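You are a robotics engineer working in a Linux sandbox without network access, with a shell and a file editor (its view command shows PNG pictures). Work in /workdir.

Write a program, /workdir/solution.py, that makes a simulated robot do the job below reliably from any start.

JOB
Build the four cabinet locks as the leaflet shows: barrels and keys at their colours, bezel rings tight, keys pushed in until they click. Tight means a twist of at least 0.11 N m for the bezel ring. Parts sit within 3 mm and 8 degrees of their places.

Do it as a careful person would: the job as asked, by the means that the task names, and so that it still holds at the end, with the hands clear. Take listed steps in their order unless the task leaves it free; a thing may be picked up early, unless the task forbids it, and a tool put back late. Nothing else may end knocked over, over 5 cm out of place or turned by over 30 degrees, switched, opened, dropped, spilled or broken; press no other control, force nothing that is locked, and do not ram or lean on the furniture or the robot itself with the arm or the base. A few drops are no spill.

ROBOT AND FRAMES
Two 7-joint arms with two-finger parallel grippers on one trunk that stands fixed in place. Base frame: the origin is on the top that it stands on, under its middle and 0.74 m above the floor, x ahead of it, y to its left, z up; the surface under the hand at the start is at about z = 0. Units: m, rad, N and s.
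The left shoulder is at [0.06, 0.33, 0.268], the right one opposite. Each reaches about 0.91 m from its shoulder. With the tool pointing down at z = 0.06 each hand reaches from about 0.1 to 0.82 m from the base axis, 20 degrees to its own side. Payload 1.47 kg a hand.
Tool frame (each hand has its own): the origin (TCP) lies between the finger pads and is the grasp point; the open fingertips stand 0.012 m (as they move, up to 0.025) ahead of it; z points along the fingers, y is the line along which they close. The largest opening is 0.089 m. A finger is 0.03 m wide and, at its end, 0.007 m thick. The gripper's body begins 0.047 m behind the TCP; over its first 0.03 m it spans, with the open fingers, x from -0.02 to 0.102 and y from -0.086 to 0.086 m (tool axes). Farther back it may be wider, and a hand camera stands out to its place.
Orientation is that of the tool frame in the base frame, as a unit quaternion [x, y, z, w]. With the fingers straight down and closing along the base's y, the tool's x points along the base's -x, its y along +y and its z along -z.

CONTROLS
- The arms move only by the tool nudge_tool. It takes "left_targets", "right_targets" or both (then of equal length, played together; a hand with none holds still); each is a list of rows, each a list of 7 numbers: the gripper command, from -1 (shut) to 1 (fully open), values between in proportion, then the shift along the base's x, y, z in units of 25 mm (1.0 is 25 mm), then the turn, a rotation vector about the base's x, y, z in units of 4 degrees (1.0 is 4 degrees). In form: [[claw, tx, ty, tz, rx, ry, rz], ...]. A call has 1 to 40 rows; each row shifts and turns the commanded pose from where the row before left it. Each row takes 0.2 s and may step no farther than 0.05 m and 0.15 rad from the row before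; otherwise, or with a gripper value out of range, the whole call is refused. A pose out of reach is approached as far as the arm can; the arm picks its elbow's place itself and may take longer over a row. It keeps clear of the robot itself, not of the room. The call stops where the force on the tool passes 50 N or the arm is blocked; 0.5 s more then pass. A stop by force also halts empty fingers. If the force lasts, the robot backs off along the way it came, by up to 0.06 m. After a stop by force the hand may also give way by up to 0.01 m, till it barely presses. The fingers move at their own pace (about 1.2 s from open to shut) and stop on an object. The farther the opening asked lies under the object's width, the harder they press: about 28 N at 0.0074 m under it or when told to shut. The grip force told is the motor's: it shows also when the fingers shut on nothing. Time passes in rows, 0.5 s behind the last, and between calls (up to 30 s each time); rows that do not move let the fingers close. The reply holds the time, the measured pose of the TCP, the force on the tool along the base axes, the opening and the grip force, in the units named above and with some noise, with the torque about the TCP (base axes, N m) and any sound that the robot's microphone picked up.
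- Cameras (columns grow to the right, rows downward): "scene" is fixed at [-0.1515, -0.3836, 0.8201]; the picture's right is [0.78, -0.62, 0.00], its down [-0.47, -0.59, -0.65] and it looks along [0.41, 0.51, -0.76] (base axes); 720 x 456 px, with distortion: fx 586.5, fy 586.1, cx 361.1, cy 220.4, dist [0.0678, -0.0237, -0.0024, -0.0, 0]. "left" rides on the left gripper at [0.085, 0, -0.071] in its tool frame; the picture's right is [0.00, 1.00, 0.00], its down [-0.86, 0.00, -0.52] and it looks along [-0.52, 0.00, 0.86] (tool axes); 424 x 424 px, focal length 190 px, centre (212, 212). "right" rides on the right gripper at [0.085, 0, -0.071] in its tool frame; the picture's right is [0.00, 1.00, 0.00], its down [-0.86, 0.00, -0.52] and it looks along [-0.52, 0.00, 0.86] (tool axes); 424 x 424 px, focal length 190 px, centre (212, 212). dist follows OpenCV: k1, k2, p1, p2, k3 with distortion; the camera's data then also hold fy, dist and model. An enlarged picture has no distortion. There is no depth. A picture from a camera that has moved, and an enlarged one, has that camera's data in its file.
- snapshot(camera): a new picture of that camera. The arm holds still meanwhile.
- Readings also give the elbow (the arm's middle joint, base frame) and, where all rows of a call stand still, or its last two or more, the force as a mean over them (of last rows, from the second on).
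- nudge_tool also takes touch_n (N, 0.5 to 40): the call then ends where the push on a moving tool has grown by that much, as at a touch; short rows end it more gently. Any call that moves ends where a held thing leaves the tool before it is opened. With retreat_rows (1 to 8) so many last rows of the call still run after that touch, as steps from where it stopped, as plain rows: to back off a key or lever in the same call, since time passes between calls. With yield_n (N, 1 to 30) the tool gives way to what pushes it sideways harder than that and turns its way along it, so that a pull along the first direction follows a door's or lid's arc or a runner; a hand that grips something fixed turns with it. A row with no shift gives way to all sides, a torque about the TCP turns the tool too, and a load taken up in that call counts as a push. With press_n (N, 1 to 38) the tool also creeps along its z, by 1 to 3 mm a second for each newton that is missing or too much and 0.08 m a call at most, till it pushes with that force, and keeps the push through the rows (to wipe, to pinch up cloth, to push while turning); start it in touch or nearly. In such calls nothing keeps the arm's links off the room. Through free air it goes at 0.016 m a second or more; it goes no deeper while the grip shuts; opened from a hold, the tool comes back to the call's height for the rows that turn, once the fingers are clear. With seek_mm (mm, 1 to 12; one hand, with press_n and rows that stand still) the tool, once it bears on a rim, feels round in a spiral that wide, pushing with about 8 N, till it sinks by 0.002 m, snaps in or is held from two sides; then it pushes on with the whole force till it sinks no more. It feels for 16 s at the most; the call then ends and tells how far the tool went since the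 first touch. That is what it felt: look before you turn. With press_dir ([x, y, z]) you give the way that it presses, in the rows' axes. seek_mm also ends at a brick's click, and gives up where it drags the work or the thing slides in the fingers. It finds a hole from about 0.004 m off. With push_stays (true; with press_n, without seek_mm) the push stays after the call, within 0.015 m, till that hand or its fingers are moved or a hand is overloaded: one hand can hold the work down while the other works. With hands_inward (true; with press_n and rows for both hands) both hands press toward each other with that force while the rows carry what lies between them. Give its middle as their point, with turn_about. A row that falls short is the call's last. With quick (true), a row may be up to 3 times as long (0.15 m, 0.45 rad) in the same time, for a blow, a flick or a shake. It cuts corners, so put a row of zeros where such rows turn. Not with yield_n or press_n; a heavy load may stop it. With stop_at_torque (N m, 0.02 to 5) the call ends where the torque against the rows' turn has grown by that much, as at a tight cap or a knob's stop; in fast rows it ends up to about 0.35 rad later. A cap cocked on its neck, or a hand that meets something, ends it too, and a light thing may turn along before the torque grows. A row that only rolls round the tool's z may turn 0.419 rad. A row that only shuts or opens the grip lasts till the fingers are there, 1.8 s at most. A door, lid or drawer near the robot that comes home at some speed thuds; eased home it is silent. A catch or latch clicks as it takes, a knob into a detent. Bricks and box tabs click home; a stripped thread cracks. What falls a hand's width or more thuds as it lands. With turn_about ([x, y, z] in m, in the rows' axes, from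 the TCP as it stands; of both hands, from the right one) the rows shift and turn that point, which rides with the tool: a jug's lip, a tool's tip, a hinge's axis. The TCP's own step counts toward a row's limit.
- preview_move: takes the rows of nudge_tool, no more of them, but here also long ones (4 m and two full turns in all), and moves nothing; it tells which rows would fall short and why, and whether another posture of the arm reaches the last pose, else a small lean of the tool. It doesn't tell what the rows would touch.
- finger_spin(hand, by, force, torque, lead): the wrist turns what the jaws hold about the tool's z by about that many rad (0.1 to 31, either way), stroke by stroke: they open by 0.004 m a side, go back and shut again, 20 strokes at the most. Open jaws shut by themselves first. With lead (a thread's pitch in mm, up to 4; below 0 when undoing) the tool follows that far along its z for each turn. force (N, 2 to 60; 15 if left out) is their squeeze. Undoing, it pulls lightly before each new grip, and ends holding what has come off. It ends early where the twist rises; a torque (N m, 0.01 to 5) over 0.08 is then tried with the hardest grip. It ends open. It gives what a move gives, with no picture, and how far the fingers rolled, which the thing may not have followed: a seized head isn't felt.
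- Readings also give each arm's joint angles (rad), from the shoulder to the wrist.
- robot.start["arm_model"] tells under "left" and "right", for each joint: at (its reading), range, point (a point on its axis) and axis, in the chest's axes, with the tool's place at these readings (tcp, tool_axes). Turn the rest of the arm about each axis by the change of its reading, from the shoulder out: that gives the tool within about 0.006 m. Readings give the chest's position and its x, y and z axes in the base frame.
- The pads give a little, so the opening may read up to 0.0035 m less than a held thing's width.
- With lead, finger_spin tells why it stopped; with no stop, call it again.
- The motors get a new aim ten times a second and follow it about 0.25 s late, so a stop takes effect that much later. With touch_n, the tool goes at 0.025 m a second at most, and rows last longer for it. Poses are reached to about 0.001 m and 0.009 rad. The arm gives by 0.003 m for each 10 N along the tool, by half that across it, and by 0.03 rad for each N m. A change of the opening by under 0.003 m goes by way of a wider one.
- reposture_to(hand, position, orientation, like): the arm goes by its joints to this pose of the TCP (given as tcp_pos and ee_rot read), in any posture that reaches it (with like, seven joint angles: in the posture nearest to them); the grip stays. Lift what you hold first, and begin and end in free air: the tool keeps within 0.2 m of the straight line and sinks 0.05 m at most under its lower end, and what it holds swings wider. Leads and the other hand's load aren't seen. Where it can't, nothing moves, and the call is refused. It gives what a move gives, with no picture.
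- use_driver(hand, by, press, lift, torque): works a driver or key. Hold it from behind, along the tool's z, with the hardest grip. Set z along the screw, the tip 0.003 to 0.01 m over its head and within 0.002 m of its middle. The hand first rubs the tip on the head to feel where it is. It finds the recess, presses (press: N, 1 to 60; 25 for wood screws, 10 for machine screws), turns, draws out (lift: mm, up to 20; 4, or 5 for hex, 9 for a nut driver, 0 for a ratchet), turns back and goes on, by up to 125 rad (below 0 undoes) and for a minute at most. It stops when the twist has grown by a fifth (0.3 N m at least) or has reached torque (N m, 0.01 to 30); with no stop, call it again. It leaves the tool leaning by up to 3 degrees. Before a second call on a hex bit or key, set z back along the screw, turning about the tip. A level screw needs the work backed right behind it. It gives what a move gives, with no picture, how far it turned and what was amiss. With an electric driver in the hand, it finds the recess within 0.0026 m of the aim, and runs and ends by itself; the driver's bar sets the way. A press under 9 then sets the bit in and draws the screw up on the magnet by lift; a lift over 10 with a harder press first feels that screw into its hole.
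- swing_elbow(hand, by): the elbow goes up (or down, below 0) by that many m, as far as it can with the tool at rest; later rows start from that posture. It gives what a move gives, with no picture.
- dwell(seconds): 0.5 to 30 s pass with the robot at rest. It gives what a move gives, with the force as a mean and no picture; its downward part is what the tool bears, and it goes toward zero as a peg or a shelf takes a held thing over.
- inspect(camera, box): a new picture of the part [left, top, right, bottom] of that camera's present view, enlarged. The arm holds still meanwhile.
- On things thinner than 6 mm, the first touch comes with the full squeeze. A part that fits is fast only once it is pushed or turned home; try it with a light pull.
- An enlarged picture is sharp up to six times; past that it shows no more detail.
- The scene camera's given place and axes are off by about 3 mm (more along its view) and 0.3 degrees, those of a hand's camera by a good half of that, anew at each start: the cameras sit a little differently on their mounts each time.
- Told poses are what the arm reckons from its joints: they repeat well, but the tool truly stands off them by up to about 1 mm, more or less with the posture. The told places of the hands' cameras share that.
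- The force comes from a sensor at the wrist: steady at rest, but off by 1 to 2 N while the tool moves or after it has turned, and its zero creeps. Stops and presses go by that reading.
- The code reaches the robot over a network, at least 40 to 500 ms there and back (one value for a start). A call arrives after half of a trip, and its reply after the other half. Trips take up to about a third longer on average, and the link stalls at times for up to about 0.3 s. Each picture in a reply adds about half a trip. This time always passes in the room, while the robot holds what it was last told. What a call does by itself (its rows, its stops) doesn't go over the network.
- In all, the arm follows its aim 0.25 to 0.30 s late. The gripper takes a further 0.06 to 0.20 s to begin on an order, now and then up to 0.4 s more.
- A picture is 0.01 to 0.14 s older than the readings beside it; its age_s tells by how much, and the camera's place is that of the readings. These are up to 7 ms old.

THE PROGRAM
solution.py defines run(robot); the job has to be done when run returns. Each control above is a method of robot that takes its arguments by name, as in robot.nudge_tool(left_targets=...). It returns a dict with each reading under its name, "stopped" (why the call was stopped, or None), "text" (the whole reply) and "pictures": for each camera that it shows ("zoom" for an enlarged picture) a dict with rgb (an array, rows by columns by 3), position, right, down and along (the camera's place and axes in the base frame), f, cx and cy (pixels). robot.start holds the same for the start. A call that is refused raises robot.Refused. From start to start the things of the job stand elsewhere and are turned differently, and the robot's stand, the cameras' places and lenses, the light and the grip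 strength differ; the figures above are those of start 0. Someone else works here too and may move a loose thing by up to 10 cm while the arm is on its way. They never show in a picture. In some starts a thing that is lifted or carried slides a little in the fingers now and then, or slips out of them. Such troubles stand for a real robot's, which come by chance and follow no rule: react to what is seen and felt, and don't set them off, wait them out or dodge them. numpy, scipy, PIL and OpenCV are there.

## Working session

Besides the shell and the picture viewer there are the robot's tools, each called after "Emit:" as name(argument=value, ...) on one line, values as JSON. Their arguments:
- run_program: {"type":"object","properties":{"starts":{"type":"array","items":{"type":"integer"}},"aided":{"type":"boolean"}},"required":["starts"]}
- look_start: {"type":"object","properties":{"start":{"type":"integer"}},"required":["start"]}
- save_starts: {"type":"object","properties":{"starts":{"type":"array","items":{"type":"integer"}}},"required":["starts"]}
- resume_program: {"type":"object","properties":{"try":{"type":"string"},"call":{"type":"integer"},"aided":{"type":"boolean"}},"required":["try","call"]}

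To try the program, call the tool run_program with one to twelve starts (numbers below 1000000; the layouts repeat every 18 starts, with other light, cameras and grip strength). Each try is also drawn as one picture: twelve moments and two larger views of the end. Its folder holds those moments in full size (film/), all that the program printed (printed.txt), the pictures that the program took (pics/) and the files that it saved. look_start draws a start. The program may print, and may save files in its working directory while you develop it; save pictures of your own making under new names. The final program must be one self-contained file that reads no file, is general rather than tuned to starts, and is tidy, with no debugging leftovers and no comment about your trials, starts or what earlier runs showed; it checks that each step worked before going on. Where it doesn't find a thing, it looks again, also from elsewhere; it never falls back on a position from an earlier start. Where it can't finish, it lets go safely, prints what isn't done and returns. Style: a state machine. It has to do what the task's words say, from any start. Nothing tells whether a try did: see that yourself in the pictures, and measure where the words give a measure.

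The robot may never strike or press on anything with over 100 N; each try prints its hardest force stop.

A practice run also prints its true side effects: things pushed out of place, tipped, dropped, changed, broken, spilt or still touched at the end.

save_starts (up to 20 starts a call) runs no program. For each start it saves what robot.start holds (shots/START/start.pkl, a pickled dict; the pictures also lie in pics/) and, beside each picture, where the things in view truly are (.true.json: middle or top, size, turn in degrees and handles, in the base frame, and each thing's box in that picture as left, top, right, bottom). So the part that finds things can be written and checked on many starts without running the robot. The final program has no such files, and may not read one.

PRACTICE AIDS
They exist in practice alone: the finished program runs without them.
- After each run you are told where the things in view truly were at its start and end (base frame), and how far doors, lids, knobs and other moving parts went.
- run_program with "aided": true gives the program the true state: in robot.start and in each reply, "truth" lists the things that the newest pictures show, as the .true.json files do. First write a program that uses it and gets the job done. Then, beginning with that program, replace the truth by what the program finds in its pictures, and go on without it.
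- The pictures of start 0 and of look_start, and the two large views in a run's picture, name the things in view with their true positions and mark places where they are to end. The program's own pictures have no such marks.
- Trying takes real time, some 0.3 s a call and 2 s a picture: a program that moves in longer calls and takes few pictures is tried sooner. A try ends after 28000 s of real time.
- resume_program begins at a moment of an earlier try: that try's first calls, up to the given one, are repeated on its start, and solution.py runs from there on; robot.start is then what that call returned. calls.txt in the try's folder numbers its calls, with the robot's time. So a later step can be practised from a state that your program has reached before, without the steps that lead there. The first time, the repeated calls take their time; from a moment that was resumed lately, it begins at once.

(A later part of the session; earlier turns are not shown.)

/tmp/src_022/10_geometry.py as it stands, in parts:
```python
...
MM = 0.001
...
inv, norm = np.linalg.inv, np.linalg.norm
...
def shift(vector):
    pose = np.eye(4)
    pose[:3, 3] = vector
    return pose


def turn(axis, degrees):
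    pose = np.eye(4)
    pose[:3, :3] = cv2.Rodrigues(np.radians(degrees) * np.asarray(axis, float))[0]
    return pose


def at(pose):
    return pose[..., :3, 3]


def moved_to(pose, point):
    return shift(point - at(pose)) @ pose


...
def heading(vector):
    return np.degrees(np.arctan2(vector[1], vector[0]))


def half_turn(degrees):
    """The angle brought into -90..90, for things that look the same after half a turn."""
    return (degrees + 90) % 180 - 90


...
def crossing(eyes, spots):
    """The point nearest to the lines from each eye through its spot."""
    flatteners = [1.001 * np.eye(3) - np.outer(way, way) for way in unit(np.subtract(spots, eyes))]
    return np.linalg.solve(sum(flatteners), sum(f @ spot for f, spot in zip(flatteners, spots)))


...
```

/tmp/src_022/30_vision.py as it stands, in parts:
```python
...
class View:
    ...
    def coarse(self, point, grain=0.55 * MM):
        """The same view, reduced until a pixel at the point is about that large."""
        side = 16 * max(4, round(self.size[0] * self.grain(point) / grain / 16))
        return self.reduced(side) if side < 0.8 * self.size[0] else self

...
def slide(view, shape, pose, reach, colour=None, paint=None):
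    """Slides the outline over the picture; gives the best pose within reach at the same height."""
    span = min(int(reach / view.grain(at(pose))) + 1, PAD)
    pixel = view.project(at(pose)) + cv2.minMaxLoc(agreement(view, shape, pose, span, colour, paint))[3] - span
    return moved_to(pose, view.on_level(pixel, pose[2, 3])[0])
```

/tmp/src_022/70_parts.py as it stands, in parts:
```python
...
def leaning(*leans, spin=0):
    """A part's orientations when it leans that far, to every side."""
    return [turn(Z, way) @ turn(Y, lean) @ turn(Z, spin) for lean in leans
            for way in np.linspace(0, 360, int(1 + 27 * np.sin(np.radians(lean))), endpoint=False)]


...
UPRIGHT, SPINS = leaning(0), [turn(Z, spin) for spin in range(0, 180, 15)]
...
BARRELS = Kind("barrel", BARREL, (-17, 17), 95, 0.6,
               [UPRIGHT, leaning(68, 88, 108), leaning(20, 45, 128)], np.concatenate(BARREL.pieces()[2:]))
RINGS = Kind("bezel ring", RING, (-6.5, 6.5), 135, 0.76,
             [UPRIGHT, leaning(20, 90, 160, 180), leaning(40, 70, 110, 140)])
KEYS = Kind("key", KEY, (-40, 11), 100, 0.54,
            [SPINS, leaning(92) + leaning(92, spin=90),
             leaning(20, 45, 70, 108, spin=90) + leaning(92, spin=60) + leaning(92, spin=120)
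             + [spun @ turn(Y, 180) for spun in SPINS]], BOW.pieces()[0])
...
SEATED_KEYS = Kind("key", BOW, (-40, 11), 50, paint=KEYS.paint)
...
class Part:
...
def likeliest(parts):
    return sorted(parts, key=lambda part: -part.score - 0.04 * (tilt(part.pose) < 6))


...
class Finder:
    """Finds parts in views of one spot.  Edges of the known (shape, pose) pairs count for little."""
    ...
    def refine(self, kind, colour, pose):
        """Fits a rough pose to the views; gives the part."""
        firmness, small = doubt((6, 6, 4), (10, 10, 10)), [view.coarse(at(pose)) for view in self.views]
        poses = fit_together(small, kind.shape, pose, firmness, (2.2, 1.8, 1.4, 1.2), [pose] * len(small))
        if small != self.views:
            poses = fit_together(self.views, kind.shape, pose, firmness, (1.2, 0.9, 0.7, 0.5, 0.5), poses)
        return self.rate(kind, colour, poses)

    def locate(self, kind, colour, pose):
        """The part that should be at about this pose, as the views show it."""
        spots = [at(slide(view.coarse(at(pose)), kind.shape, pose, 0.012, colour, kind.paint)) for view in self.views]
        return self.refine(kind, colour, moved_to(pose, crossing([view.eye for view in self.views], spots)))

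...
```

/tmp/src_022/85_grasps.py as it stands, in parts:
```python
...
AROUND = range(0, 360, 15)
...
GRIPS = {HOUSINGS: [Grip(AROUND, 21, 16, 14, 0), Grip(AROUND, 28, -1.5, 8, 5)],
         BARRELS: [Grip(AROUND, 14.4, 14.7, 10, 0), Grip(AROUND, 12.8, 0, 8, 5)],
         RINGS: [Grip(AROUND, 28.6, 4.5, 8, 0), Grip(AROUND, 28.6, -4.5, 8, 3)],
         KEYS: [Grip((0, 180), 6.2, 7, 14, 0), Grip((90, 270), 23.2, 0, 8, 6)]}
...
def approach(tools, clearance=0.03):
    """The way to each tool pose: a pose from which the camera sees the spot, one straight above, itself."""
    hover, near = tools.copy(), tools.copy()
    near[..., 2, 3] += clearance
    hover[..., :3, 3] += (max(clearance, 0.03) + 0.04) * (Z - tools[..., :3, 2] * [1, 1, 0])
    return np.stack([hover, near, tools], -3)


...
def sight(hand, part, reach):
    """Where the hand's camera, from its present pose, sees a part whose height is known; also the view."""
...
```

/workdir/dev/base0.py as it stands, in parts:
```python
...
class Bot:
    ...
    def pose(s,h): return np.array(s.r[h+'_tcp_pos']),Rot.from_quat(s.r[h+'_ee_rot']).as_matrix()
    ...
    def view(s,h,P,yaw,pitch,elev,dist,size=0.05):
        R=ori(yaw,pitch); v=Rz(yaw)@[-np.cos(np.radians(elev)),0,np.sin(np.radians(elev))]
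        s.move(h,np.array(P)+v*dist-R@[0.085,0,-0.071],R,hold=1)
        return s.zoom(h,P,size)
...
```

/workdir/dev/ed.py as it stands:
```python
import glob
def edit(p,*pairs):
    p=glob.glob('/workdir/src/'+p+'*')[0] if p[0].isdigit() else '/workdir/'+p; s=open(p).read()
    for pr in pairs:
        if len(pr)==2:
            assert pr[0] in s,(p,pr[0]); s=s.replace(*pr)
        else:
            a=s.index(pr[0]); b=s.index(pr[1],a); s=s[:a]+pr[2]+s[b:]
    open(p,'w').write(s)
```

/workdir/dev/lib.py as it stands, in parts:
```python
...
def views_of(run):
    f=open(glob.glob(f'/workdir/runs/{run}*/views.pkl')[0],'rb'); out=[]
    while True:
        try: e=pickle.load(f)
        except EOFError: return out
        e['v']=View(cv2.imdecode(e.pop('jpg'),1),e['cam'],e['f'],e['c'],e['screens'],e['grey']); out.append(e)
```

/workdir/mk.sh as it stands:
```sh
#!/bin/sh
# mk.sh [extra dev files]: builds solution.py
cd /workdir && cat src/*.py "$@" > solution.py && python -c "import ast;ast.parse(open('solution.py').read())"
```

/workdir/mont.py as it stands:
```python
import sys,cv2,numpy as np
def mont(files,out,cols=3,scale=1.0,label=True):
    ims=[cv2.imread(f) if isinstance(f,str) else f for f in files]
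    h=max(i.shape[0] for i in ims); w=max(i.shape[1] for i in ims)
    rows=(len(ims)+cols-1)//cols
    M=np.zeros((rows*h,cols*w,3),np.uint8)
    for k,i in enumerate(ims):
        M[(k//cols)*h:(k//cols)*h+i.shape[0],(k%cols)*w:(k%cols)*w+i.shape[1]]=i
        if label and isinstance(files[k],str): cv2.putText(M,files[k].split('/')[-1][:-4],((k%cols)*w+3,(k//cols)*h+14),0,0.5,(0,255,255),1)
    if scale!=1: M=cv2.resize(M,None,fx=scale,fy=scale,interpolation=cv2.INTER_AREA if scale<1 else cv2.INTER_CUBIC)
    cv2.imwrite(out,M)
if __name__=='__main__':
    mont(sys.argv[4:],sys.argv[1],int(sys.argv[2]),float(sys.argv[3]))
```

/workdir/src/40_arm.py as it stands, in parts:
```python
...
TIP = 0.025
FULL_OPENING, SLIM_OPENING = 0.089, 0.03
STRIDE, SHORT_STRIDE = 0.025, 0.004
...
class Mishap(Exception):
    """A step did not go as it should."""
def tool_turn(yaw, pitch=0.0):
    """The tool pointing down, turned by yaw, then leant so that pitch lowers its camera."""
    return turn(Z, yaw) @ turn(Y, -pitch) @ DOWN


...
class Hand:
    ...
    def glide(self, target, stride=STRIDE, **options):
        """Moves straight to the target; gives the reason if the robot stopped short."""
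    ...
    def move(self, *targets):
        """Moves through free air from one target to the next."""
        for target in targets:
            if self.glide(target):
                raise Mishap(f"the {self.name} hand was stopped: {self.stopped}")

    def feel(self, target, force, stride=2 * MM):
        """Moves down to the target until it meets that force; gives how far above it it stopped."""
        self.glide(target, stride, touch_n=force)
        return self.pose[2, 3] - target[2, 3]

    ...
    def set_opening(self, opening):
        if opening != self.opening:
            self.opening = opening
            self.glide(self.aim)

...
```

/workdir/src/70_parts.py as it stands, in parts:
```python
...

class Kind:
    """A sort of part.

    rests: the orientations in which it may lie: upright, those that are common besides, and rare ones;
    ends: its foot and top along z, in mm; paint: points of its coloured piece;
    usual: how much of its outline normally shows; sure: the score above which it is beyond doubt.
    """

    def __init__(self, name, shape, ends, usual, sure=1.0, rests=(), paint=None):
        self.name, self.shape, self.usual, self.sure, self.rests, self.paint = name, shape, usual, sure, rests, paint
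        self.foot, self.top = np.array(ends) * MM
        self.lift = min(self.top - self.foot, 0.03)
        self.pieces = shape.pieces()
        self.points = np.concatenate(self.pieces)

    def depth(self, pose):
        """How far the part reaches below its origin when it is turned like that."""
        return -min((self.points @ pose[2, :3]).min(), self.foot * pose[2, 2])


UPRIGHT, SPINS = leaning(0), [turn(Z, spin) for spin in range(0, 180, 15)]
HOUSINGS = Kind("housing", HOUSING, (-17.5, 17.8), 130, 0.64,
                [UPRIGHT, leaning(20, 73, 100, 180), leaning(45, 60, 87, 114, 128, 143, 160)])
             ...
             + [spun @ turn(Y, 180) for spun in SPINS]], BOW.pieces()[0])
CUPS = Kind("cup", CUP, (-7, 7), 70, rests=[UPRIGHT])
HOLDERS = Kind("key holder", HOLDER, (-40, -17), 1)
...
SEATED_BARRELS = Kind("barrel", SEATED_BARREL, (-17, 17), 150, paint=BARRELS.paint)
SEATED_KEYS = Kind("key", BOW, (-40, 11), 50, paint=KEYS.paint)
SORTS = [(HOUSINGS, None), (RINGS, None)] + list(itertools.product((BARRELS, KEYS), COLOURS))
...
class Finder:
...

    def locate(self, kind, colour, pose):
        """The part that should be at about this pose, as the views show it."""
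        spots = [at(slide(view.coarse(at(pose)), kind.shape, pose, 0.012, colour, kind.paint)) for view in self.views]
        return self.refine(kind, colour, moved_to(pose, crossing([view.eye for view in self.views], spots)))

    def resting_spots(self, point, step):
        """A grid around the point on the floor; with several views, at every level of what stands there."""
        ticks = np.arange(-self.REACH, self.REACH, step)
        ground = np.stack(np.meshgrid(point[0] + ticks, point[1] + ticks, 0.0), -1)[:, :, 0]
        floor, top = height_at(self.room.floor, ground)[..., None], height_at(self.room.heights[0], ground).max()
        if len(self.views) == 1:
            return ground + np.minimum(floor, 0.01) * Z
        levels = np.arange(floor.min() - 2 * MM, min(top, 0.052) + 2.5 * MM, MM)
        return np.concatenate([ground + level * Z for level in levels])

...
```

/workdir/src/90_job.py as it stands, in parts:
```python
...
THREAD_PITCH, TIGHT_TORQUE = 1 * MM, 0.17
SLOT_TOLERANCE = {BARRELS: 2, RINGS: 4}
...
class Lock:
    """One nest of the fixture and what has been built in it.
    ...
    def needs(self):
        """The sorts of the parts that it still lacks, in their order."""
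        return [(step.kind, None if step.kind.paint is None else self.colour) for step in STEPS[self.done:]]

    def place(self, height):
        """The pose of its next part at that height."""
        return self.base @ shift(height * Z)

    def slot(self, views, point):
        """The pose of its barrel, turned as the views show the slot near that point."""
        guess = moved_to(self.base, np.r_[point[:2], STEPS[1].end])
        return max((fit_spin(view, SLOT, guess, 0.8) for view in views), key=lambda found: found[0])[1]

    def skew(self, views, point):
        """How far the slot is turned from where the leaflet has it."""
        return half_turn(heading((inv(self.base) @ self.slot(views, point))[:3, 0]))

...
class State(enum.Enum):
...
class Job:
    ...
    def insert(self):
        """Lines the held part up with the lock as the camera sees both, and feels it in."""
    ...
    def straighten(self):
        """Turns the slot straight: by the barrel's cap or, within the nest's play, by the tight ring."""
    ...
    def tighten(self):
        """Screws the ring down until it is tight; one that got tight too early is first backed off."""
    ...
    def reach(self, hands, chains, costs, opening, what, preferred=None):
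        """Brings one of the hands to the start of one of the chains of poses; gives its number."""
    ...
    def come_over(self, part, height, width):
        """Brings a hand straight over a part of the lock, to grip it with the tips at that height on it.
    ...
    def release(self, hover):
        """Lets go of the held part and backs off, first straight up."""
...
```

```bash
cd /workdir && sed -n '181,207p;262,300p;355,360p' runs/022_start108/trace.txt | cut -c7-170; for d in runs/022*; do echo $d; awk '/ CHECK /{printf "\n%s %s %s:", $5,$7,""; c=1; next} /^ *[0-9]+ +[0-9]+ [A-Z]/{c=0} c&&/fit_spin/{printf " %s",$6}' $d/trace.txt | grep -E "barrel|ring" | tr '\n' ';' | sed 's/barrel/B/g; s/ring/R/g; s/ :/:/g'; echo; done
```

```text
  614 PICK #443 green green barrel
  616   grasp left [474.4, 39.2, 46.7] tilt 180.0 yaw -87.9 held [-0.0, 0.0, 29.7] tilt 180.0 yaw -0.0 q [0.64, 0.26, -0.03, 2.05, 0.02, 0.83, -0.94]
  619   sight #448 green barrel [0.5, -1.1, -0.0] 0.77
  622   feel #450 left -1.0 off [0.1, 0.4] F [-0.1, 0.0, 0.0] w 23.2
  624   shut 14.4 F [-0.2, 0.0, 0.1]
  626 CARRY #453 green green barrel
  627   fit_spin 0.80 yaw -89.7
  627   load #455 [-0.5, 0.0, 0.0] swing 0.2 True
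  631 INSERT #457 green green barrel
  632   fit_spin 0.78 yaw 0.1
  632   load #459 [0.1, 0.0, -0.2] swing 0.1 True
  634   sight #461 housing [0.3, 0.1, 0.0] 0.86
  638   feel #463 left 0.6 off [-0.1, 0.1] F [0.0, 0.0, -0.1] w 14.1
  641 CHECK #466 green green barrel
  648   check #472 green barrel [0.5, -0.1, 0.9] tilt 0.2 yaw -0.0 0.73
  648   fit_spin 0.80 yaw 6.9
  648   fit_spin 0.83 yaw 6.9
  648 STRAIGHTEN #472 green green barrel
  652   sight #477 green barrel [0.5, 0.4, 0.0] 0.73
  652   fit_spin 0.83 yaw 6.7
  662   feel #480 left 1.2 off [0.4, -0.1] F [-0.1, 0.3, 2.5] w 18.4
  664   shut 14.8 F [0.3, 0.1, 1.2]
  671 CHECK #486 green green barrel
  678   check #492 green barrel [0.2, -0.0, 0.7] tilt 0.4 yaw 0.9 0.71
  678   fit_spin 0.83 yaw 0.0
  678   fit_spin 0.81 yaw 0.1
  678 PICK #492 blue blue barrel
  942   spin fingers rolled: 0.192 | strokes: 2 | stopped: the twist at the wrist rose to the torque asked for -0.108 [0.2966, 0.0762, 0.0661]
  944 CHECK #592 yellow bezel ring
  951   check #598 bezel ring [0.5, -0.1, 0.9] tilt 0.3 yaw 0.5 0.86
  951   fit_spin 0.84 yaw -2.5
  951   fit_spin 0.84 yaw -2.6
  951 PICK #598 green bezel ring
  956   grasp left [221.5, 304.9, 38.3] tilt 165.0 yaw -6.1 held [1.2, 0.0, 24.3] tilt 165.0 yaw 30.9 q [0.14, -0.66, -0.0, 2.94, 0.01, 1.12, 0.03]
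  959   sight #603 bezel ring [-0.9, 0.2, 0.0] 0.79
  962   feel #605 left 0.3 off [0.3, -0.0] F [-0.1, -0.2, 0.1] w 38.0
  963   shut 28.3 F [-0.1, -0.2, 0.0]
  965 CARRY #608 green bezel ring
  966   load #610 [-1.1, 0.0, 0.6] swing 0.7 False
  969 INSERT #612 green bezel ring
  970   load #614 [-0.1, 0.8, 0.2] swing 0.1 False
  972   sight #616 green barrel [0.3, -0.1, 0.0] 0.71
  975   ! 618 nudge_tool stopped in row 7 (left hand): the force on the tool changed by as much as was asked; the commanded pose now lies on the row's line, as far 
  975   feel #618 left 4.1 off [0.3, -0.3] F [0.0, 0.2, -0.1] w 28.3
  979 TIGHTEN #621 green bezel ring
  983   sight #626 bezel ring [0.0, 0.0, 0.0] 0.85
  987   feel #628 left -0.4 off [0.1, -0.1] F [0.2, -0.2, -0.2] w 37.6
 1051   spin fingers rolled: 18.5 | strokes: 7 -2.601 [0.2962, 0.0195, 0.0647]
 1073   ! 630 finger_spin the twist at the wrist rose to the torque asked for 
 1073   spin fingers rolled: 0.192 | strokes: 2 | stopped: the twist at the wrist rose to the torque asked for 0.127 [0.2961, 0.0195, 0.0646]
 1074 CHECK #631 green bezel ring
 1081   check #637 bezel ring [0.5, -0.5, 1.1] tilt 0.5 yaw 0.3 0.88
 1081   fit_spin 0.82 yaw -19.3
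 1081   fit_spin 0.82 yaw -19.2
 1081 STRAIGHTEN #637 green bezel ring
 1086   sight #642 bezel ring [0.1, 0.1, 0.0] 0.86
 1086   fit_spin 0.82 yaw -19.2
 1096   feel #645 left -0.3 off [-0.3, -0.3] F [-0.1, 0.0, -0.1] w 32.5
 1098   shut 28.9 F [0.1, 0.1, 0.0]
 1103 CHECK #651 green bezel ring
 1110   check #657 bezel ring [0.1, -0.1, 1.2] tilt 0.5 yaw 0.8 0.90
 1110   fit_spin 0.82 yaw -13.4
 1110   fit_spin 0.81 yaw -13.3
 1110 STRAIGHTEN #657 green bezel ring
 1114   sight #662 bezel ring [0.0, 0.1, 0.0] 0.85
 1114   fit_spin 0.82 yaw -13.5
 1269 CHECK #771 green bezel ring
 1276   check #777 bezel ring [0.4, -0.8, 1.5] tilt 0.5 yaw 0.4 0.90
 1276   fit_spin 0.82 yaw -12.1
 1276   fit_spin 0.81 yaw -12.2
 1276 PICK #777 blue bezel ring
 1279   grasp left [396.6, 300.6, 36.0] tilt 180.0 yaw 32.5 held [-0.0, 0.0, 21.5] tilt 180.0 yaw 75.0 q [0.09, -0.24, -0.0, 2.68, 0.0, 0.7, 0.66]
runs/022_start108
red B: 11.1 11.3;red B: 0.4 0.1;yellow B: -4.5 -4.7;yellow B: 0.3 0.4;green B: 6.9 6.9;green B: 0.0 0.1;blue B: 0.0 0.0;red R: -4.0 -3.9;yellow R: -2.5 -2.6;green R: -19.3 -19.2;green R: -13.4 -13.3;green R: -12.4 -12.3;green R: -12.1 -12.1;green R: -12.2 -12.0;green R: -12.2 -12.2;green R: -12.2 -12.1;green R: -12.1 -12.2;blue R: -7.4 -7.4;blue R: -1.5 -1.5;
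runs/022_start109
red B: -8.6 -9.0;red B: 0.1 0.4;yellow B: -7.3 -7.4;yellow B: 0.1 0.2;green B: -5.3 -5.4;green B: -0.2 -0.1;blue B: -8.8 -8.9;blue B: 0.1 0.1;red R: -2.4 -2.5;yellow R: -1.5 -1.8;green R: -1.8 -1.7;blue R: -3.4 -3.3;
runs/022_start111
red B: 0.0 -0.1;yellow B: -7.6 -7.4;yellow B: -0.2 -0.2;green B: -0.6 -0.7;blue B: 3.5 3.6;blue B: -0.9 -0.9;red R: -1.4 -1.3;yellow R: -3.1 -3.1;green R: -3.5 -3.5;blue R: -4.3 -4.2;blue R: -0.5 -0.6;
runs/022_start114
red B: -6.3 -6.5;red B: -0.2 -0.1;yellow B: -4.2 -4.3;yellow B: -0.0 0.2;green B: 2.3 2.5;green B: 0.5 0.2;blue B: -4.0 -4.0;blue B: -0.3 -0.2;red R: -7.5 -7.5;red R: -1.3 -1.3;yellow R: -1.5 -1.7;green R: -1.2 -1.2;blue R: -3.9 -3.9;
runs/022_start118
red B: 8.9 9.4;red B: 0.2 0.2;yellow B: -2.8 -2.9;yellow B: -0.4 -0.6;green B: -12.2 -12.1;green B: -0.2 -0.2;blue B: -0.3 -0.3;red R: -3.3 -3.5;yellow R: -6.2 -6.1;yellow R: -0.1 -0.2;green R: -3.0 -3.2;blue R: -3.1 -3.0;
runs/022_start119
red B: 4.2 3.9;red B: 0.5 0.7;yellow B: -2.2 -2.0;yellow B: 0.1 -0.1;green B: 6.9 6.9;green B: 0.3 0.4;blue B: -7.1 -7.3;blue B: 0.0 -0.1;red R: -1.9 -2.1;yellow R: -3.0 -2.9;green R: -2.1 -2.4;blue R: -2.0 -2.1;
runs/022_start122
red B: -4.6 -4.7;red B: -0.8 -0.7;yellow B: 10.8 11.0;yellow B: 0.3 0.2;green B: 0.8 0.9;blue B: -5.5 -5.3;blue B: -0.3 -0.2;red R: -5.2 -5.3;red R: -0.1 -0.0;yellow R: -4.3 -4.1;yellow R: -0.3 -0.4;green R: -6.3 -6.4;green R: -0.2 -0.1;blue R: -6.2 -6.0;blue R: -0.2 -0.3;
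runs/022_start124
red B: 8.0 7.8;red B: 0.2 0.1;yellow B: -2.1 -2.0;green B: -1.0 -1.0;blue B: 2.7 2.8;blue B: -0.1 0.2;red R: -3.1 -2.8;yellow R: -3.7 -3.5;green R: -6.9 -6.7;green R: -1.2 -1.3;blue R: -2.5 -2.4;
```

```bash
cd /workdir && sed -n '95,158p' src/20_shapes.py; grep -h "check #.* key" runs/022_start1{09,11,14,24}/trace.txt | cut -c14-100; grep -h -B7 "MISHAP the fingers missed" runs/022*/trace.txt | cut -c7-170; grep -h REFUSED runs/022*/trace.txt
```

```text
    """Points of a flat piece that stands in the y-z plane and has rounded edges."""
    outward = unit(np.roll(outline, -1, axis=0) - np.roll(outline, 1, axis=0))[:, ::-1] * [1, -1]
    layers = [np.c_[np.full(len(outline), np.sign(a) * (thickness / 2 - edge) + edge * np.sin(a)),
                    outline - outward * edge * (1 - np.cos(a))]
              for a in np.radians([-80, -45, -10, 10, 45, 80])]
    return np.concatenate(layers)


def with_neck(shape, foot=0):
    return (shape.prism(circle(14), foot + 14.4, foot + 17.3, (0.7, 0.7, 1))
            .prism(circle(10.55), foot + 17.3, foot + 35.3, (0.3, 0.7, 1)))


def with_bore(shape):
    return shape.mark(circle(7.85), 35.3, 0.7).mark(circle(6.9), 34.4, 2, dark=1)


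def with_cap(shape):
    return shape.prism(circle(7.2), 30.3, 33, (1.3, 4, 0.3)).prism(circle(6.9), 33, 34.1, (0, 0, 1))


FOOT = np.clip(circle(11), [-9.5, -11], [9.5, 11])
HOUSING = with_bore(with_neck(Shape(17.5).prism(circle(10.7), 0.7, 14.4, (0.25, 0.4, 0))
                              .mark(circle(9.9), 0, 1, facing=-1)))
SEATED_HOUSING = with_bore(with_neck(Shape(17.5)))
HOUSING_FOOT = (Shape(17.5, 0.7).prism(FOOT, 0.7, 14.4, (1, 1, 0))
                .prism(circle(14), 14.4, 17.3, (0, 0, 0)))
THREAD = (Shape(17.5).prism(circle(14), 14.4, 17.3, (0, 0, 0)).prism(circle(10.4), 17.3, 35.3, (0, 0, 0))
          .bands(circle(10.4), (28, 30.2, 32.4)))
BARREL = with_cap(Shape(17, 0.8).prism(circle(5.5), 2.8, 4, (1, 2, 0)).prism(circle(6.3), 5.2, 30.3, (0.7, 0.3, 0)))
SEATED_BARREL = with_cap(with_neck(Shape(17), -5))
SLOT = Shape(17, 0.5).mark(oblong(7.8, 2.4), 34.1, 1, dark=1)
RING = (Shape(6.5).prism(circle(14.4), 0, 13, (0.25, 0.25, 1)).mark(circle(5.8), 12.8, 1.5)
        .mark(circle(12.2), 0, 1, facing=-1).mark(circle(10.9), 1.2, 0.5, facing=-1))
BOW_POINTS = slab(oblong(23.2, 23, 7, (0, 40)), 6.2, 1.6)[:, [1, 0, 2]]
BLADE_POINTS = slab(oblong(7, 29, 0, (0, 14.5)), 2)[:, [1, 0, 2]]
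BOW = Shape(40).lump(BOW_POINTS, 1)
KEY = Shape(40).lump(BOW_POINTS, 1).lump(BLADE_POINTS, 0.7)
CUP = Shape(7).prism(circle(11), 0, 14, (1, 1, 0.7)).mark(circle(7.7), 14, 0.5)
HOLDER = Shape(40).prism(oblong(17, 13), 0, 23, (0, 0, 0))
NEST_ROW = (84, 28, -28, -84)
PATCH = np.array([-30, 0, 10.4]) * MM


def with_nest(shape, y, faint=0):
    return (shape.prism(oblong(29.9, 33.4, 0, (0, y)), 10, 22, (faint, 0, 1))
            .mark(oblong(21.9, 25.35, 0, (0, y)), 22, 0.5).mark(oblong(19, 22.5, 0, (0, y)), 21, faint))


def fixture_shape(faint):
    """The plate with its label, colour marks and nests; faint is the weight of its lesser edges."""
    shape = Shape(0, 1.5).prism(oblong(92, 246), 0, 10, (faint, 0, faint))
    shape.mark(oblong(9.4, 70.5, 0, (35, 0)), 10.4, 1)
    for y in NEST_ROW:
        shape.mark(oblong(16.1, 26.1, 3, (-30, y)), 10.4, 1)
    for y in NEST_ROW:
        with_nest(shape, y, faint)
    return shape


NEST = with_nest(Shape(22), 0)
FIXTURE, WHOLE_FIXTURE = fixture_shape(0), fixture_shape(1)


 check #695 red key [0.2, 0.3, -0.1] tilt 0.3 yaw -2.1 0.80
 check #725 yellow key [0.6, 0.3, 0.3] tilt 3.0 yaw -2.4 0.76
 check #755 green key [0.1, 0.6, 0.7] tilt 0.5 yaw -1.9 0.77
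 check #785 blue key [0.7, -0.5, -0.4] tilt 2.7 yaw -3.9 0.78
 check #799 red key [-0.6, -0.3, 0.4] tilt 0.8 yaw -1.0 0.78
 check #829 yellow key [1.2, 0.2, 0.4] tilt 2.5 yaw -3.0 0.76
 check #859 green key [-0.2, -0.7, 0.6] tilt 1.6 yaw -3.1 0.78
 check #888 blue key [0.3, -0.1, 0.3] tilt 1.7 yaw 0.6 0.81
 check #723 red key [1.1, -0.8, -0.6] tilt 0.5 yaw -0.3 0.82
 check #753 yellow key [-0.0, 0.2, 0.2] tilt 2.2 yaw -2.6 0.80
 check #783 green key [1.2, -0.9, -0.1] tilt 1.5 yaw -0.2 0.79
 check #813 blue key [0.5, 0.8, -0.5] tilt 2.7 yaw -4.8 0.79
 check #687 red key [0.7, -0.3, 0.1] tilt 2.3 yaw -2.4 0.83
 check #716 yellow key [0.6, 0.0, 0.3] tilt 3.2 yaw -4.4 0.84
 check #746 green key [-0.1, 0.2, -0.3] tilt 1.0 yaw -1.3 0.81
 check #776 blue key [1.0, 0.4, 0.0] tilt 2.5 yaw -2.2 0.82
 1276   fit_spin 0.82 yaw -12.1
 1276   fit_spin 0.81 yaw -12.2
 1276 PICK #777 blue bezel ring
 1279   grasp left [396.6, 300.6, 36.0] tilt 180.0 yaw 32.5 held [-0.0, 0.0, 21.5] tilt 180.0 yaw 75.0 q [0.09, -0.24, -0.0, 2.68, 0.0, 0.7, 0.66]
 1282   sight #782 bezel ring [-0.3, 0.1, 0.0] 0.91
 1285   feel #784 left 0.2 off [-0.3, 0.4] F [0.0, -0.1, 0.0] w 37.6
 1287   shut 0.0 F [0.0, 0.0, -0.1]
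 1287 MISHAP the fingers missed the bezel ring

  597   fit_spin 0.84 yaw 0.1
  597   fit_spin 0.83 yaw 0.1
  597 PICK #486 red bezel ring
  599   grasp left [363.0, 262.1, 36.0] tilt 180.0 yaw 25.6 held [-0.0, 0.0, 21.5] tilt 180.0 yaw 45.0 q [0.23, -0.34, -0.01, 2.77, -0.0, 0.71, 0.67]
  601   sight #491 bezel ring [-0.2, 0.2, 0.0] 0.88
  604   feel #493 left 0.1 off [-0.0, -0.5] F [-0.1, 0.1, 0.2] w 37.5
  606   shut 0.0 F [0.0, 0.0, 0.1]
  606 MISHAP the fingers missed the bezel ring

  272   note #179 green key [245.1, -266.2, 48.0] tilt 0.0 yaw -0.2 0.65
  272   examined #179 [245.7, -266.2, 47.8]
  272 PICK #179 red housing
  275   grasp right [397.1, -81.6, 44.5] tilt 180.0 yaw -20.6 held [-0.0, 0.0, 27.0] tilt 180.0 yaw 165.0 q [0.58, 0.0, 0.05, 2.39, -0.0, 0.74, 1.0]
  277   sight #183 housing [0.0, 0.0, -0.0] 0.87
  280   feel #185 left -0.3 off [0.4, -0.1] F [0.0, 0.0, 0.0] w 29.9
  282   shut 0.0 F [0.1, 0.1, 0.1]
  282 MISHAP the fingers missed the housing
  258   204   REFUSED reposture_to it found no way there; nothing moved
```

```bash
cd /workdir && python - <<'E'
import sys; sys.path.insert(0,'/workdir/dev')
from ed import edit
edit('85',('def ways_down(point):','def shortfall',
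'''def ways_down(pose, spins=AROUND):
    """For each of the tool's turns against an upright pose, the approach that brings the fingertips down to it."""
    return approach(np.array([pose @ shift(TIP * Z) @ tool_turn(spin) for spin in spins]))


'''))
edit('90',
 ("SLOT_TOLERANCE = {BARRELS: 2, RINGS: 4}","SKEW_TOLERANCE = 4"),
 ("    tolerance = property(lambda self: SLOT_TOLERANCE[self.step.kind] + self.failures / 2)\n",""),
 ("has clicked, where it has to.\n","has clicked, where it has to;\n    skew: how far it is turned from where the leaflet has it, if it is a barrel or a key.\n"),
 ("        self.pending, self.fast, self.failures, self.trouble = None, False, 0, None\n",
  "        self.pending, self.fast, self.skew = None, False, 0.0\n        self.failures, self.trouble = 0, None\n"),
 ("    def skew(self, views","    def hindered_by",""),
 ("    def straighten(self):","    def tighten(self):",
  '''    def straighten(self):
        """Turns the barrel straight, gently: by its cap or, once the key is in, by the key."""
        lock, step = self.lock, self.lock.step
        height, opening = (-0.002, 0.016) if step.kind is KEYS else (0.0142, 0.018)
        half = turn(Z, lock.skew / 2)
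        part = Part(step.built, lock.needs()[0][1], lock.place(step.end) @ half @ half)
        hover, near, grasp = self.come_over(part, shift(height * Z) @ inv(half), opening)
        hand = self.hand
        hand.move(near @ inv(half))
        if hand.feel(shift(-3 * MM * Z) @ grasp @ inv(half), 3, MM) > 5 * MM:
            raise Mishap(f"the fingers met something above the {part}")
        hand.move(shift(1.2 * MM * Z) @ hand.aim)
        hand.set_opening(0)
        hand.glide(hand.aim @ half @ half, SHORT_STRIDE, stop_at_torque=GENTLE_TORQUE)
        self.release(hover @ half)
        return State.CHECK

'''),
 ("THREAD_PITCH, TIGHT_TORQUE = 1 * MM, 0.17","THREAD_PITCH, TIGHT_TORQUE, GENTLE_TORQUE = 1 * MM, 0.17, 0.08"),
 ("        _, _, (hover, near, grasp) = self.come_over(Part(RINGS, None, lock.place(lock.pending)), -0.0035, 0.0286)\n",
  "        hover, near, grasp = self.come_over(Part(RINGS, None, lock.place(lock.pending)), shift(-0.0035 * Z), 0.0376)\n"),
 ("ways_down(at(lock.place(step.end + step.kind.top - 9 * MM)))","ways_down(lock.place(step.end + step.kind.top - 9 * MM))"),
 ("        lock.pending, remedy = seen.pose[2, 3], None\n",
  """        turned = lock.slot(views, at(seen.pose)) if step.kind is BARRELS else seen.pose
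        lock.pending, lock.skew, remedy = seen.pose[2, 3], half_turn(heading((inv(place) @ turned)[:3, 0])), None
"""),
 ("step.kind in SLOT_TOLERANCE and abs(lock.skew(views, at(seen.pose))) > lock.tolerance:","step.kind in (BARRELS, KEYS) and abs(lock.skew) > SKEW_TOLERANCE + lock.failures / 2:"),
 ("    def come_over(self","    def release(self",
  '''    def come_over(self, part, grip, opening):
        """Brings a hand straight over the part that stands in the lock, and looks at it.

        Gives the chain of tool poses that takes the fingertips to grip, a pose in the part's frame.
        """
        chains = ways_down(part.pose @ grip, GRIPS[self.lock.step.kind][0].spins)
        index = self.reach(self.hands, chains, np.zeros(len(chains)), opening, f"the {part}",
                           lambda hand, index, posture: abs(posture[6]) < 1.2)
        self.hand.set_opening(max(opening, SLIM_OPENING))
        seen = sight(self.hand, part, 0.003)[0]
        offset = at(seen.pose) - at(part.pose)
        if seen.score < 0.4 or norm(offset) > 0.004:
            raise Mishap(f"the {part} does not sit in its place")
        self.hand.set_opening(opening)
        return shift(offset) @ chains[index]

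'''))
E
grep -n "def fit_spin" -A22 src/30_vision.py; grep -n "def slide" -A14 src/30_vision.py; grep -n "def half_turn" -A4 src/10*; cat dev/x3.py | head -30
```

```text
206:def fit_spin(view, shape, pose, play):
207-    """Turns the shape about its own z to where it suits the view best; gives (share, pose)."""
208-    firmness = doubt((play, play, 0.2), (0.3, 0.3, 8), pose[:3, :3])
209-    poses = [fit(view, shape, pose @ turn(Z, spin), firmness, (2 * play, play, 0.5)) for spin in range(-90, 90, 10)]
210-    best = max(poses, key=lambda pose: support(view, shape, pose))
211-    best = fit(view, shape, best, firmness, (0.5, 0.5, 0.4))
212-    return support(view, shape, best), best
213-
214-
215-def silhouette(pixels, size):
216-    return cv2.fillConvexPoly(np.zeros(size, np.uint8), cv2.convexHull(np.round(pixels).astype(np.int32)), 1)
217-
218-
219-def agreement(view, shape, pose, span, colour=None, paint=None):
220-    """How well (0..1) the outline suits the picture, for each shift of up to span pixels.
221-
222-    With a colour, the piece spanned by the points of paint has to have it.
223-    """
224-    _, pixels, normals, weights, dark = view.edges(shape, pose)
225-    fields = view.fields()
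226-    sector = np.round(np.arctan2(normals[:, 1], normals[:, 0]) * 8 / np.pi).astype(int) % 16
227-    corners = np.round(pixels).astype(int) + PAD - span
228-    total = np.zeros((2 * span + 1, 2 * span + 1), np.float32)
240:def slide(view, shape, pose, reach, colour=None, paint=None):
241-    """Slides the outline over the picture; gives the best pose within reach at the same height."""
242-    span = min(int(reach / view.grain(at(pose))) + 1, PAD)
243-    pixel = view.project(at(pose)) + cv2.minMaxLoc(agreement(view, shape, pose, span, colour, paint))[3] - span
244-    return moved_to(pose, view.on_level(pixel, pose[2, 3])[0])
245-
246-
78:def half_turn(degrees):
79-    """The angle brought into -90..90, for things that look the same after half a turn."""
80-    return (degrees + 90) % 180 - 90
81-
82-
def EXPERIMENT(job,L):
    def go():
        p=job.robot.start['pictures']['scene']; loc=carry(inv(camera_pose(p)),at(job.hands[0].pose)); u,v=(np.array([p['cx'],p['cy']])+p['f']*loc[:2]/loc[2]).astype(int).tolist()
        try: cv2.imwrite('finger.png',job.robot.inspect(camera='scene',box=[u-50,max(0,v-50),u+50,max(0,v-50)+100])['pictures']['zoom']['rgb'][:,:,::-1])
        except Exception as e: L(e)
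        fallen,rng=scramble(job,L,(4,3,2,4),True); scout=job.scout; T=[]; TAG[0]='over'
        for t in TILES:
            if scout.overview(t): T+=[t for t in LAST['r']['truth'] if t not in T]
        for t in T:
            if true_sort(t['name'])[0] and t['tilt']>4:
                V=[]; TAG[0]='close '+t['name']
                for k in range(4):
                    v=scout.close_look(np.array(t['centre'])+rng.uniform(-.005,.005,3),V)
                    if v: V.append(v)
    job.run=go
```

```bash
cd /workdir && python - <<'E'
import sys; sys.path.insert(0,'/workdir/dev')
from ed import edit
edit('70',
 ("UPRIGHT, SPINS = leaning(0), [turn(Z, spin) for spin in range(0, 180, 15)]\n",""),
 ("class Kind:","UPRIGHT, SPINS = leaning(0), [turn(Z, spin) for spin in range(-90, 90, 15)]\n\n\nclass Kind:"),
 ("rests=(), paint=None","rests=(UPRIGHT,), paint=None"),
 (", 70, rests=[UPRIGHT])",", 70)"),
 ("50, paint=KEYS.paint)","50, rests=[SPINS[::2]], paint=KEYS.paint)"),
 ("    def locate(self","    def resting_spots",
  '''    def locate(self, kind, colour, place):
        """The part that should stand at about this place, as the views show it."""
        small, eyes, found = [view.coarse(at(place)) for view in self.views], [view.eye for view in self.views], []
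        for pose in place @ np.array(kind.rests[0]):
            spots = [at(slide(view, kind.shape, pose, 0.012, colour, kind.paint)) for view in small]
            found.append(self.refine(kind, colour, moved_to(pose, crossing(eyes, spots))))
        return likeliest(found)[0]

'''))
E
cat > dev/x4.py <<'E'
def EXPERIMENT(job,L):
    ch=job.choose
    def choose():
        job.locks[:]=job.locks[:3]; return ch()
    job.choose=choose
    sl=Lock.slot
    def slot(s,views,point):
        p=sl(s,views,point)
        return p@turn(Z,dict(red=20,yellow=-40,green=75)[s.colour]) if s.step.kind is BARRELS else p
    Lock.slot=slot
E
./mk.sh dev/trace.py dev/x4.py; cat dev/lib.py | sed -n 1,60p
```

```text
import sys,glob,pickle,time,json
sys.path[:0]=['/workdir/dev','/workdir']
for _f in sorted(glob.glob('/workdir/src/*.py')): exec(compile(open(_f).read(),_f,'exec'))
from mont import mont
np.set_printoptions(precision=4,suppress=True,linewidth=200)
def mkview(p,mount=np.eye(4)):
    c=np.eye(4); c[:3]=np.array([p[k] for k in('right','down','along','position')]).T
    return View(p['rgb'],c@mount,p['f'],(p['cx'],p['cy']))
def loadpic(f):
    f=f[:-4] if f.endswith('.png') else f
    d=json.load(open(f+'.json')); d['rgb']=cv2.imread(f+'.png')[:,:,::-1].copy(); return d
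def draw(view,items,centre=None,size=0.06,out=420,text=''):
    """items: (shape,pose)"""
    if centre is None: c=view.size/2-.5; half=view.size[0]/2
    else: c=view.project(centre); half=size/2/view.grain(centre)
    s=out/2/half; M=np.array([[s,0,out/2-s*c[0]],[0,s,out/2-s*c[1]]])
    im=cv2.warpAffine(view.rgb[:,:,::-1].astype(np.float32),M,(out,out),flags=cv2.INTER_CUBIC).clip(0,255)
    im=(255*(im/max(im.max(),1))**.75).astype(np.uint8).copy()
    for k,(sh,po) in enumerate(items):
        for u in view.edges(sh,po)[1]:
            u=M@[*u,1]; cv2.circle(im,(int(u[0]*16),int(u[1]*16)),12,[(0,0,255),(0,255,0),(255,0,255),(0,255,255)][k%4],-1,cv2.LINE_AA,4)
    cv2.putText(im,text,(3,14),0,.5,(0,255,255)); return im
def tune(make,params,cases,firm,rounds=3,step=0.15,fixed=()):
    """cases: list of [views,pose]; maximises support over dims"""
    def total(p,keep=False):
        sh=make(**p); s=[]
        for c in cases:
            po=fit(c[0],sh,c[2] if len(c)>2 else c[1],firm,(0.8,0.5),start=c[1]); s.append(support(c[0],sh,po))
            if keep: c[1]=po
        return np.mean(s)
    for r in range(rounds):
        for k in params:
            if k in fixed: continue
            d=np.array([-2,-1,0,1,2])*step; v=[total({**params,k:params[k]+x}) for x in d]
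            a,b,_=np.polyfit(d,v,2); params[k]=round(float(params[k]+(np.clip(-b/2/a,d[0],d[-1]) if a<0 else d[np.argmax(v)])),2)
        print(round(total(params,True),3),params,flush=True)
    return params
class FakeRobot:
    class Refused(Exception): pass
    def __init__(s,i): s.start=pickle.load(open(f'/workdir/shots/{i}/start.pkl','rb'))
def layout(i):
    T=[]
    for c in ('scene','left','right'):
        d=json.load(open(f'/workdir/shots/{i}/pics/000_{c}.true.json')); d=d if isinstance(d,list) else d[[k for k in d if isinstance(d[k],list)][0]]
        for t in d:
            if not any(u['name']==t['name'] and u['centre']==t['centre'] for u in T): T.append(t)
    return T
RUNS=(38,40,43,44,45,48,49,50,52)
def load10(n):
    truth,log,sk,F=pickle.load(open(f'/workdir/runs/010_start{n}/log.pkl','rb'))
    for e in log: e['v']=View(e['rgb'],e['told']@sk[e['hand']],e['f'],e['c'],e['screens'])
    for h in HANDS:
        g=np.median([e['v'].tones(carry(F,np.array([[x,y,10] for x in(-12,0,12,22) for y in(-56,0,56)])*MM)) for e in log if e['tag']=='calib' and e['hand']==h],(0,1))
        for e in log:
            if e['hand']==h: e['v'].grey=g
    return truth,log,F
def kind_of(name):
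    k=[k for k in (HOUSINGS,BARRELS,RINGS,KEYS) if k.name in name]; return (k[0],name.split()[0] if k[0].paint is not None else None) if k else (None,None)
def floor_of(F):
    fl=np.zeros(MAP_SIZE,np.float32); x,y,_=at(F)
```

```bash
cd /workdir && sed -i 's/rests=\[SPINS\[::2\]\]/rests=[SPINS]/' src/70_parts.py && sed -n 60,90p dev/lib.py && cat > /tmp/t1.py <<'E'
exec(open('/workdir/dev/lib.py').read())
rng=np.random.default_rng(0)
for run in ('022_start109','022_start124','021_start95'):
    E=[e for e in views_of(run) if e['tag']=='check' and e['point'][2]>.06]
    for a,b in zip(E[::2],E[1::2]):
        o=[]
        for spin in (0,7.5,rng.uniform(0,15)):
            t=time.time(); p=Finder([a['v'],b['v']]).locate(SEATED_KEYS,['red','yellow','green','blue'][[i for i,e in enumerate(E) if e is a][0]//2],shift(a['point'])@turn(Z,spin))
            o.append(f'{half_turn(heading(p.pose[:3,0])):.1f} {p.score:.2f} {time.time()-t:.1f}s')
        print(run,o)
E
timeout 500 python /tmp/t1.py
```

```text
    fl=np.zeros(MAP_SIZE,np.float32); x,y,_=at(F)
    for p in [raised(oblong(.228,.128,0,(x+.029,y+s*.235)),.008) for s in(-1,1)]+[carry(F,p) for p in FIXTURE.pieces()]: stamp(fl,p)
    return fl
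ORDER=(HOUSINGS,BARRELS,RINGS,KEYS)
def views_of(run):
    f=open(glob.glob(f'/workdir/runs/{run}*/views.pkl')[0],'rb'); out=[]
    while True:
        try: e=pickle.load(f)
        except EOFError: return out
        e['v']=View(cv2.imdecode(e.pop('jpg'),1),e['cam'],e['f'],e['c'],e['screens'],e['grey']); out.append(e)
022_start109 ['-1.9 0.80 0.3s', '-2.1 0.82 0.3s', '-2.2 0.82 0.3s']
022_start109 ['-2.2 0.76 0.3s', '-2.4 0.76 0.3s', '-2.3 0.77 0.3s']
022_start109 ['-1.7 0.75 0.3s', '-2.6 0.77 0.3s', '-1.7 0.77 0.3s']
022_start109 ['-3.8 0.78 0.3s', '-2.6 0.79 0.3s', '-3.8 0.78 0.3s']
022_start124 ['-2.4 0.84 0.3s', '-1.7 0.83 0.3s', '-2.4 0.83 0.3s']
022_start124 ['-4.4 0.84 0.3s', '-4.5 0.84 0.3s', '-4.4 0.84 0.3s']
022_start124 ['-1.3 0.81 0.3s', '-0.5 0.79 0.3s', '-0.4 0.80 0.3s']
022_start124 ['-3.2 0.83 0.3s', '-3.1 0.83 0.3s', '-3.1 0.83 0.3s']
021_start95 ['-3.1 0.78 0.3s', '-3.2 0.78 0.3s', '-3.2 0.78 0.3s']
021_start95 ['-7.5 0.84 0.3s', '-7.3 0.85 0.3s', '-7.5 0.84 0.3s']
021_start95 ['-3.6 0.75 0.3s', '-3.9 0.77 0.3s', '-3.9 0.77 0.3s']
021_start95 ['-2.1 0.80 0.3s', '-3.1 0.80 0.3s', '-2.1 0.80 0.3s']
```

```bash
cd /workdir && ./mk.sh dev/trace.py dev/x4.py
```

```text
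(no output)
```

Emit:
run_program(starts=[109,119], aided=true)

```text
start 109: the program ran to its end; ended at 1362 s after 911 calls; force stops 0; side effects: cl key green is still touched; picture: runs/023_start109/film.png
truly, at the start (base frame, m): lock housing middle [0.417, 0.068, 0.018], turned 27.0 degrees; red barrel middle [0.338, -0.1, 0.027], turned 165.0 degrees; lock housing middle [0.464, 0.129, 0.018], turned 78.0 degrees; yellow barrel middle [0.185, -0.163, 0.017], turned 45.0 degrees; lock housing middle [0.236, 0.061, 0.018], turned 27.0 degrees; green barrel middle [0.468, -0.075, 0.017], turned -114.0 degrees; lock housing middle [0.396, 0.001, 0.018], turned 43.0 degrees; blue barrel middle [0.299, -0.207, 0.025], turned -90.0 degrees; bezel ring middle [0.233, 0.332, 0.007], turned -6.0 degrees; red key middle [0.299, -0.266, 0.033], turned -90.0 degrees; bezel ring middle [0.364, 0.262, 0.015], turned -87.0 degrees; yellow key middle [0.407, -0.266, 0.033], turned -90.0 degrees; bezel ring middle [0.314, 0.386, 0.007], turned -15.0 degrees; green key middle [0.245, -0.266, 0.033], turned -90.0 degrees; bezel ring middle [0.5, 0.278, 0.007], turned -167.0 degrees; blue key middle [0.353, -0.266, 0.033], turned -90.0 degrees
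truly, at the end (base frame, m): lock housing middle [0.296, -0.03, 0.028], turned 89.0 degrees; red barrel middle [0.296, 0.082, 0.032], turned -90.0 degrees; lock housing middle [0.464, 0.129, 0.018], turned 78.0 degrees; yellow barrel middle [0.296, 0.027, 0.032], turned 98.0 degrees; lock housing middle [0.296, 0.082, 0.028], turned -94.0 degrees; green barrel middle [0.296, -0.03, 0.032], turned 0.0 degrees; lock housing middle [0.296, 0.027, 0.028], turned 87.0 degrees; blue barrel middle [0.299, -0.207, 0.025], turned -90.0 degrees; bezel ring middle [0.296, 0.027, 0.045], turned -59.0 degrees; bezel ring middle [0.296, 0.082, 0.045], turned -109.0 degrees; yellow key middle [0.297, 0.027, 0.049], turned -89.0 degrees; bezel ring middle [0.314, 0.386, 0.007], turned -15.0 degrees; green key middle [0.293, -0.032, 0.079], turned -89.0 degrees; bezel ring middle [0.296, -0.03, 0.045], turned -156.0 degrees; blue key middle [0.353, -0.266, 0.033], turned -90.0 degrees; cabinet lock leaflet middle [0.62, -0.026, 0.133], turned -93.0 degrees
CRASH

start 119: the program ran to its end; ended at 1450 s after 906 calls; force stops 0; side effects: cl key green is still touched; picture: runs/023_start119/film.png
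truly, at the start (base frame, m): lock housing middle [0.159, 0.122, 0.018], turned 118.0 degrees; red barrel middle [0.45, -0.117, 0.017], turned 58.0 degrees; lock housing middle [0.164, -0.061, 0.018], turned 134.0 degrees; yellow barrel middle [0.375, -0.204, 0.025], turned -90.0 degrees; lock housing middle [0.411, -0.015, 0.018], turned -143.0 degrees; green barrel middle [0.474, -0.293, 0.017], turned 143.0 degrees; lock housing middle [0.397, -0.081, 0.018], turned -110.0 degrees; blue barrel middle [0.216, -0.153, 0.017], turned 103.0 degrees; bezel ring middle [0.235, 0.295, 0.015], turned -82.0 degrees; red key middle [0.299, -0.266, 0.033], turned -90.0 degrees; bezel ring middle [0.378, 0.246, 0.015], turned -134.0 degrees; yellow key middle [0.407, -0.266, 0.033], turned -90.0 degrees; bezel ring middle [0.402, 0.354, 0.007], turned -179.0 degrees; green key middle [0.245, -0.266, 0.033], turned -90.0 degrees; bezel ring middle [0.423, 0.119, 0.007], turned 90.0 degrees; blue key middle [0.353, -0.266, 0.033], turned -90.0 degrees
truly, at the end (base frame, m): red barrel middle [0.296, 0.081, 0.032], turned 89.0 degrees; lock housing middle [0.296, -0.03, 0.028], turned 90.0 degrees; lock housing middle [0.296, 0.026, 0.028], turned -93.0 degrees; green barrel middle [0.297, -0.03, 0.032], turned -174.0 degrees; lock housing middle [0.296, 0.082, 0.028], turned -94.0 degrees; blue barrel middle [0.216, -0.153, 0.017], turned 103.0 degrees; bezel ring middle [0.296, -0.03, 0.045], turned -128.0 degrees; bezel ring middle [0.296, 0.026, 0.045], turned -167.0 degrees; bezel ring middle [0.402, 0.354, 0.007], turned -179.0 degrees; green key middle [0.294, -0.032, 0.079], turned -89.0 degrees; bezel ring middle [0.296, 0.082, 0.045], turned 92.0 degrees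; blue key middle [0.353, -0.266, 0.033], turned -90.0 degrees; cabinet lock leaflet middle [0.598, 0.08, 0.133], turned -88.0 degrees; grease tin middle [0.326, -0.745, 0.01], turned -90.0 degrees
CRASH
```

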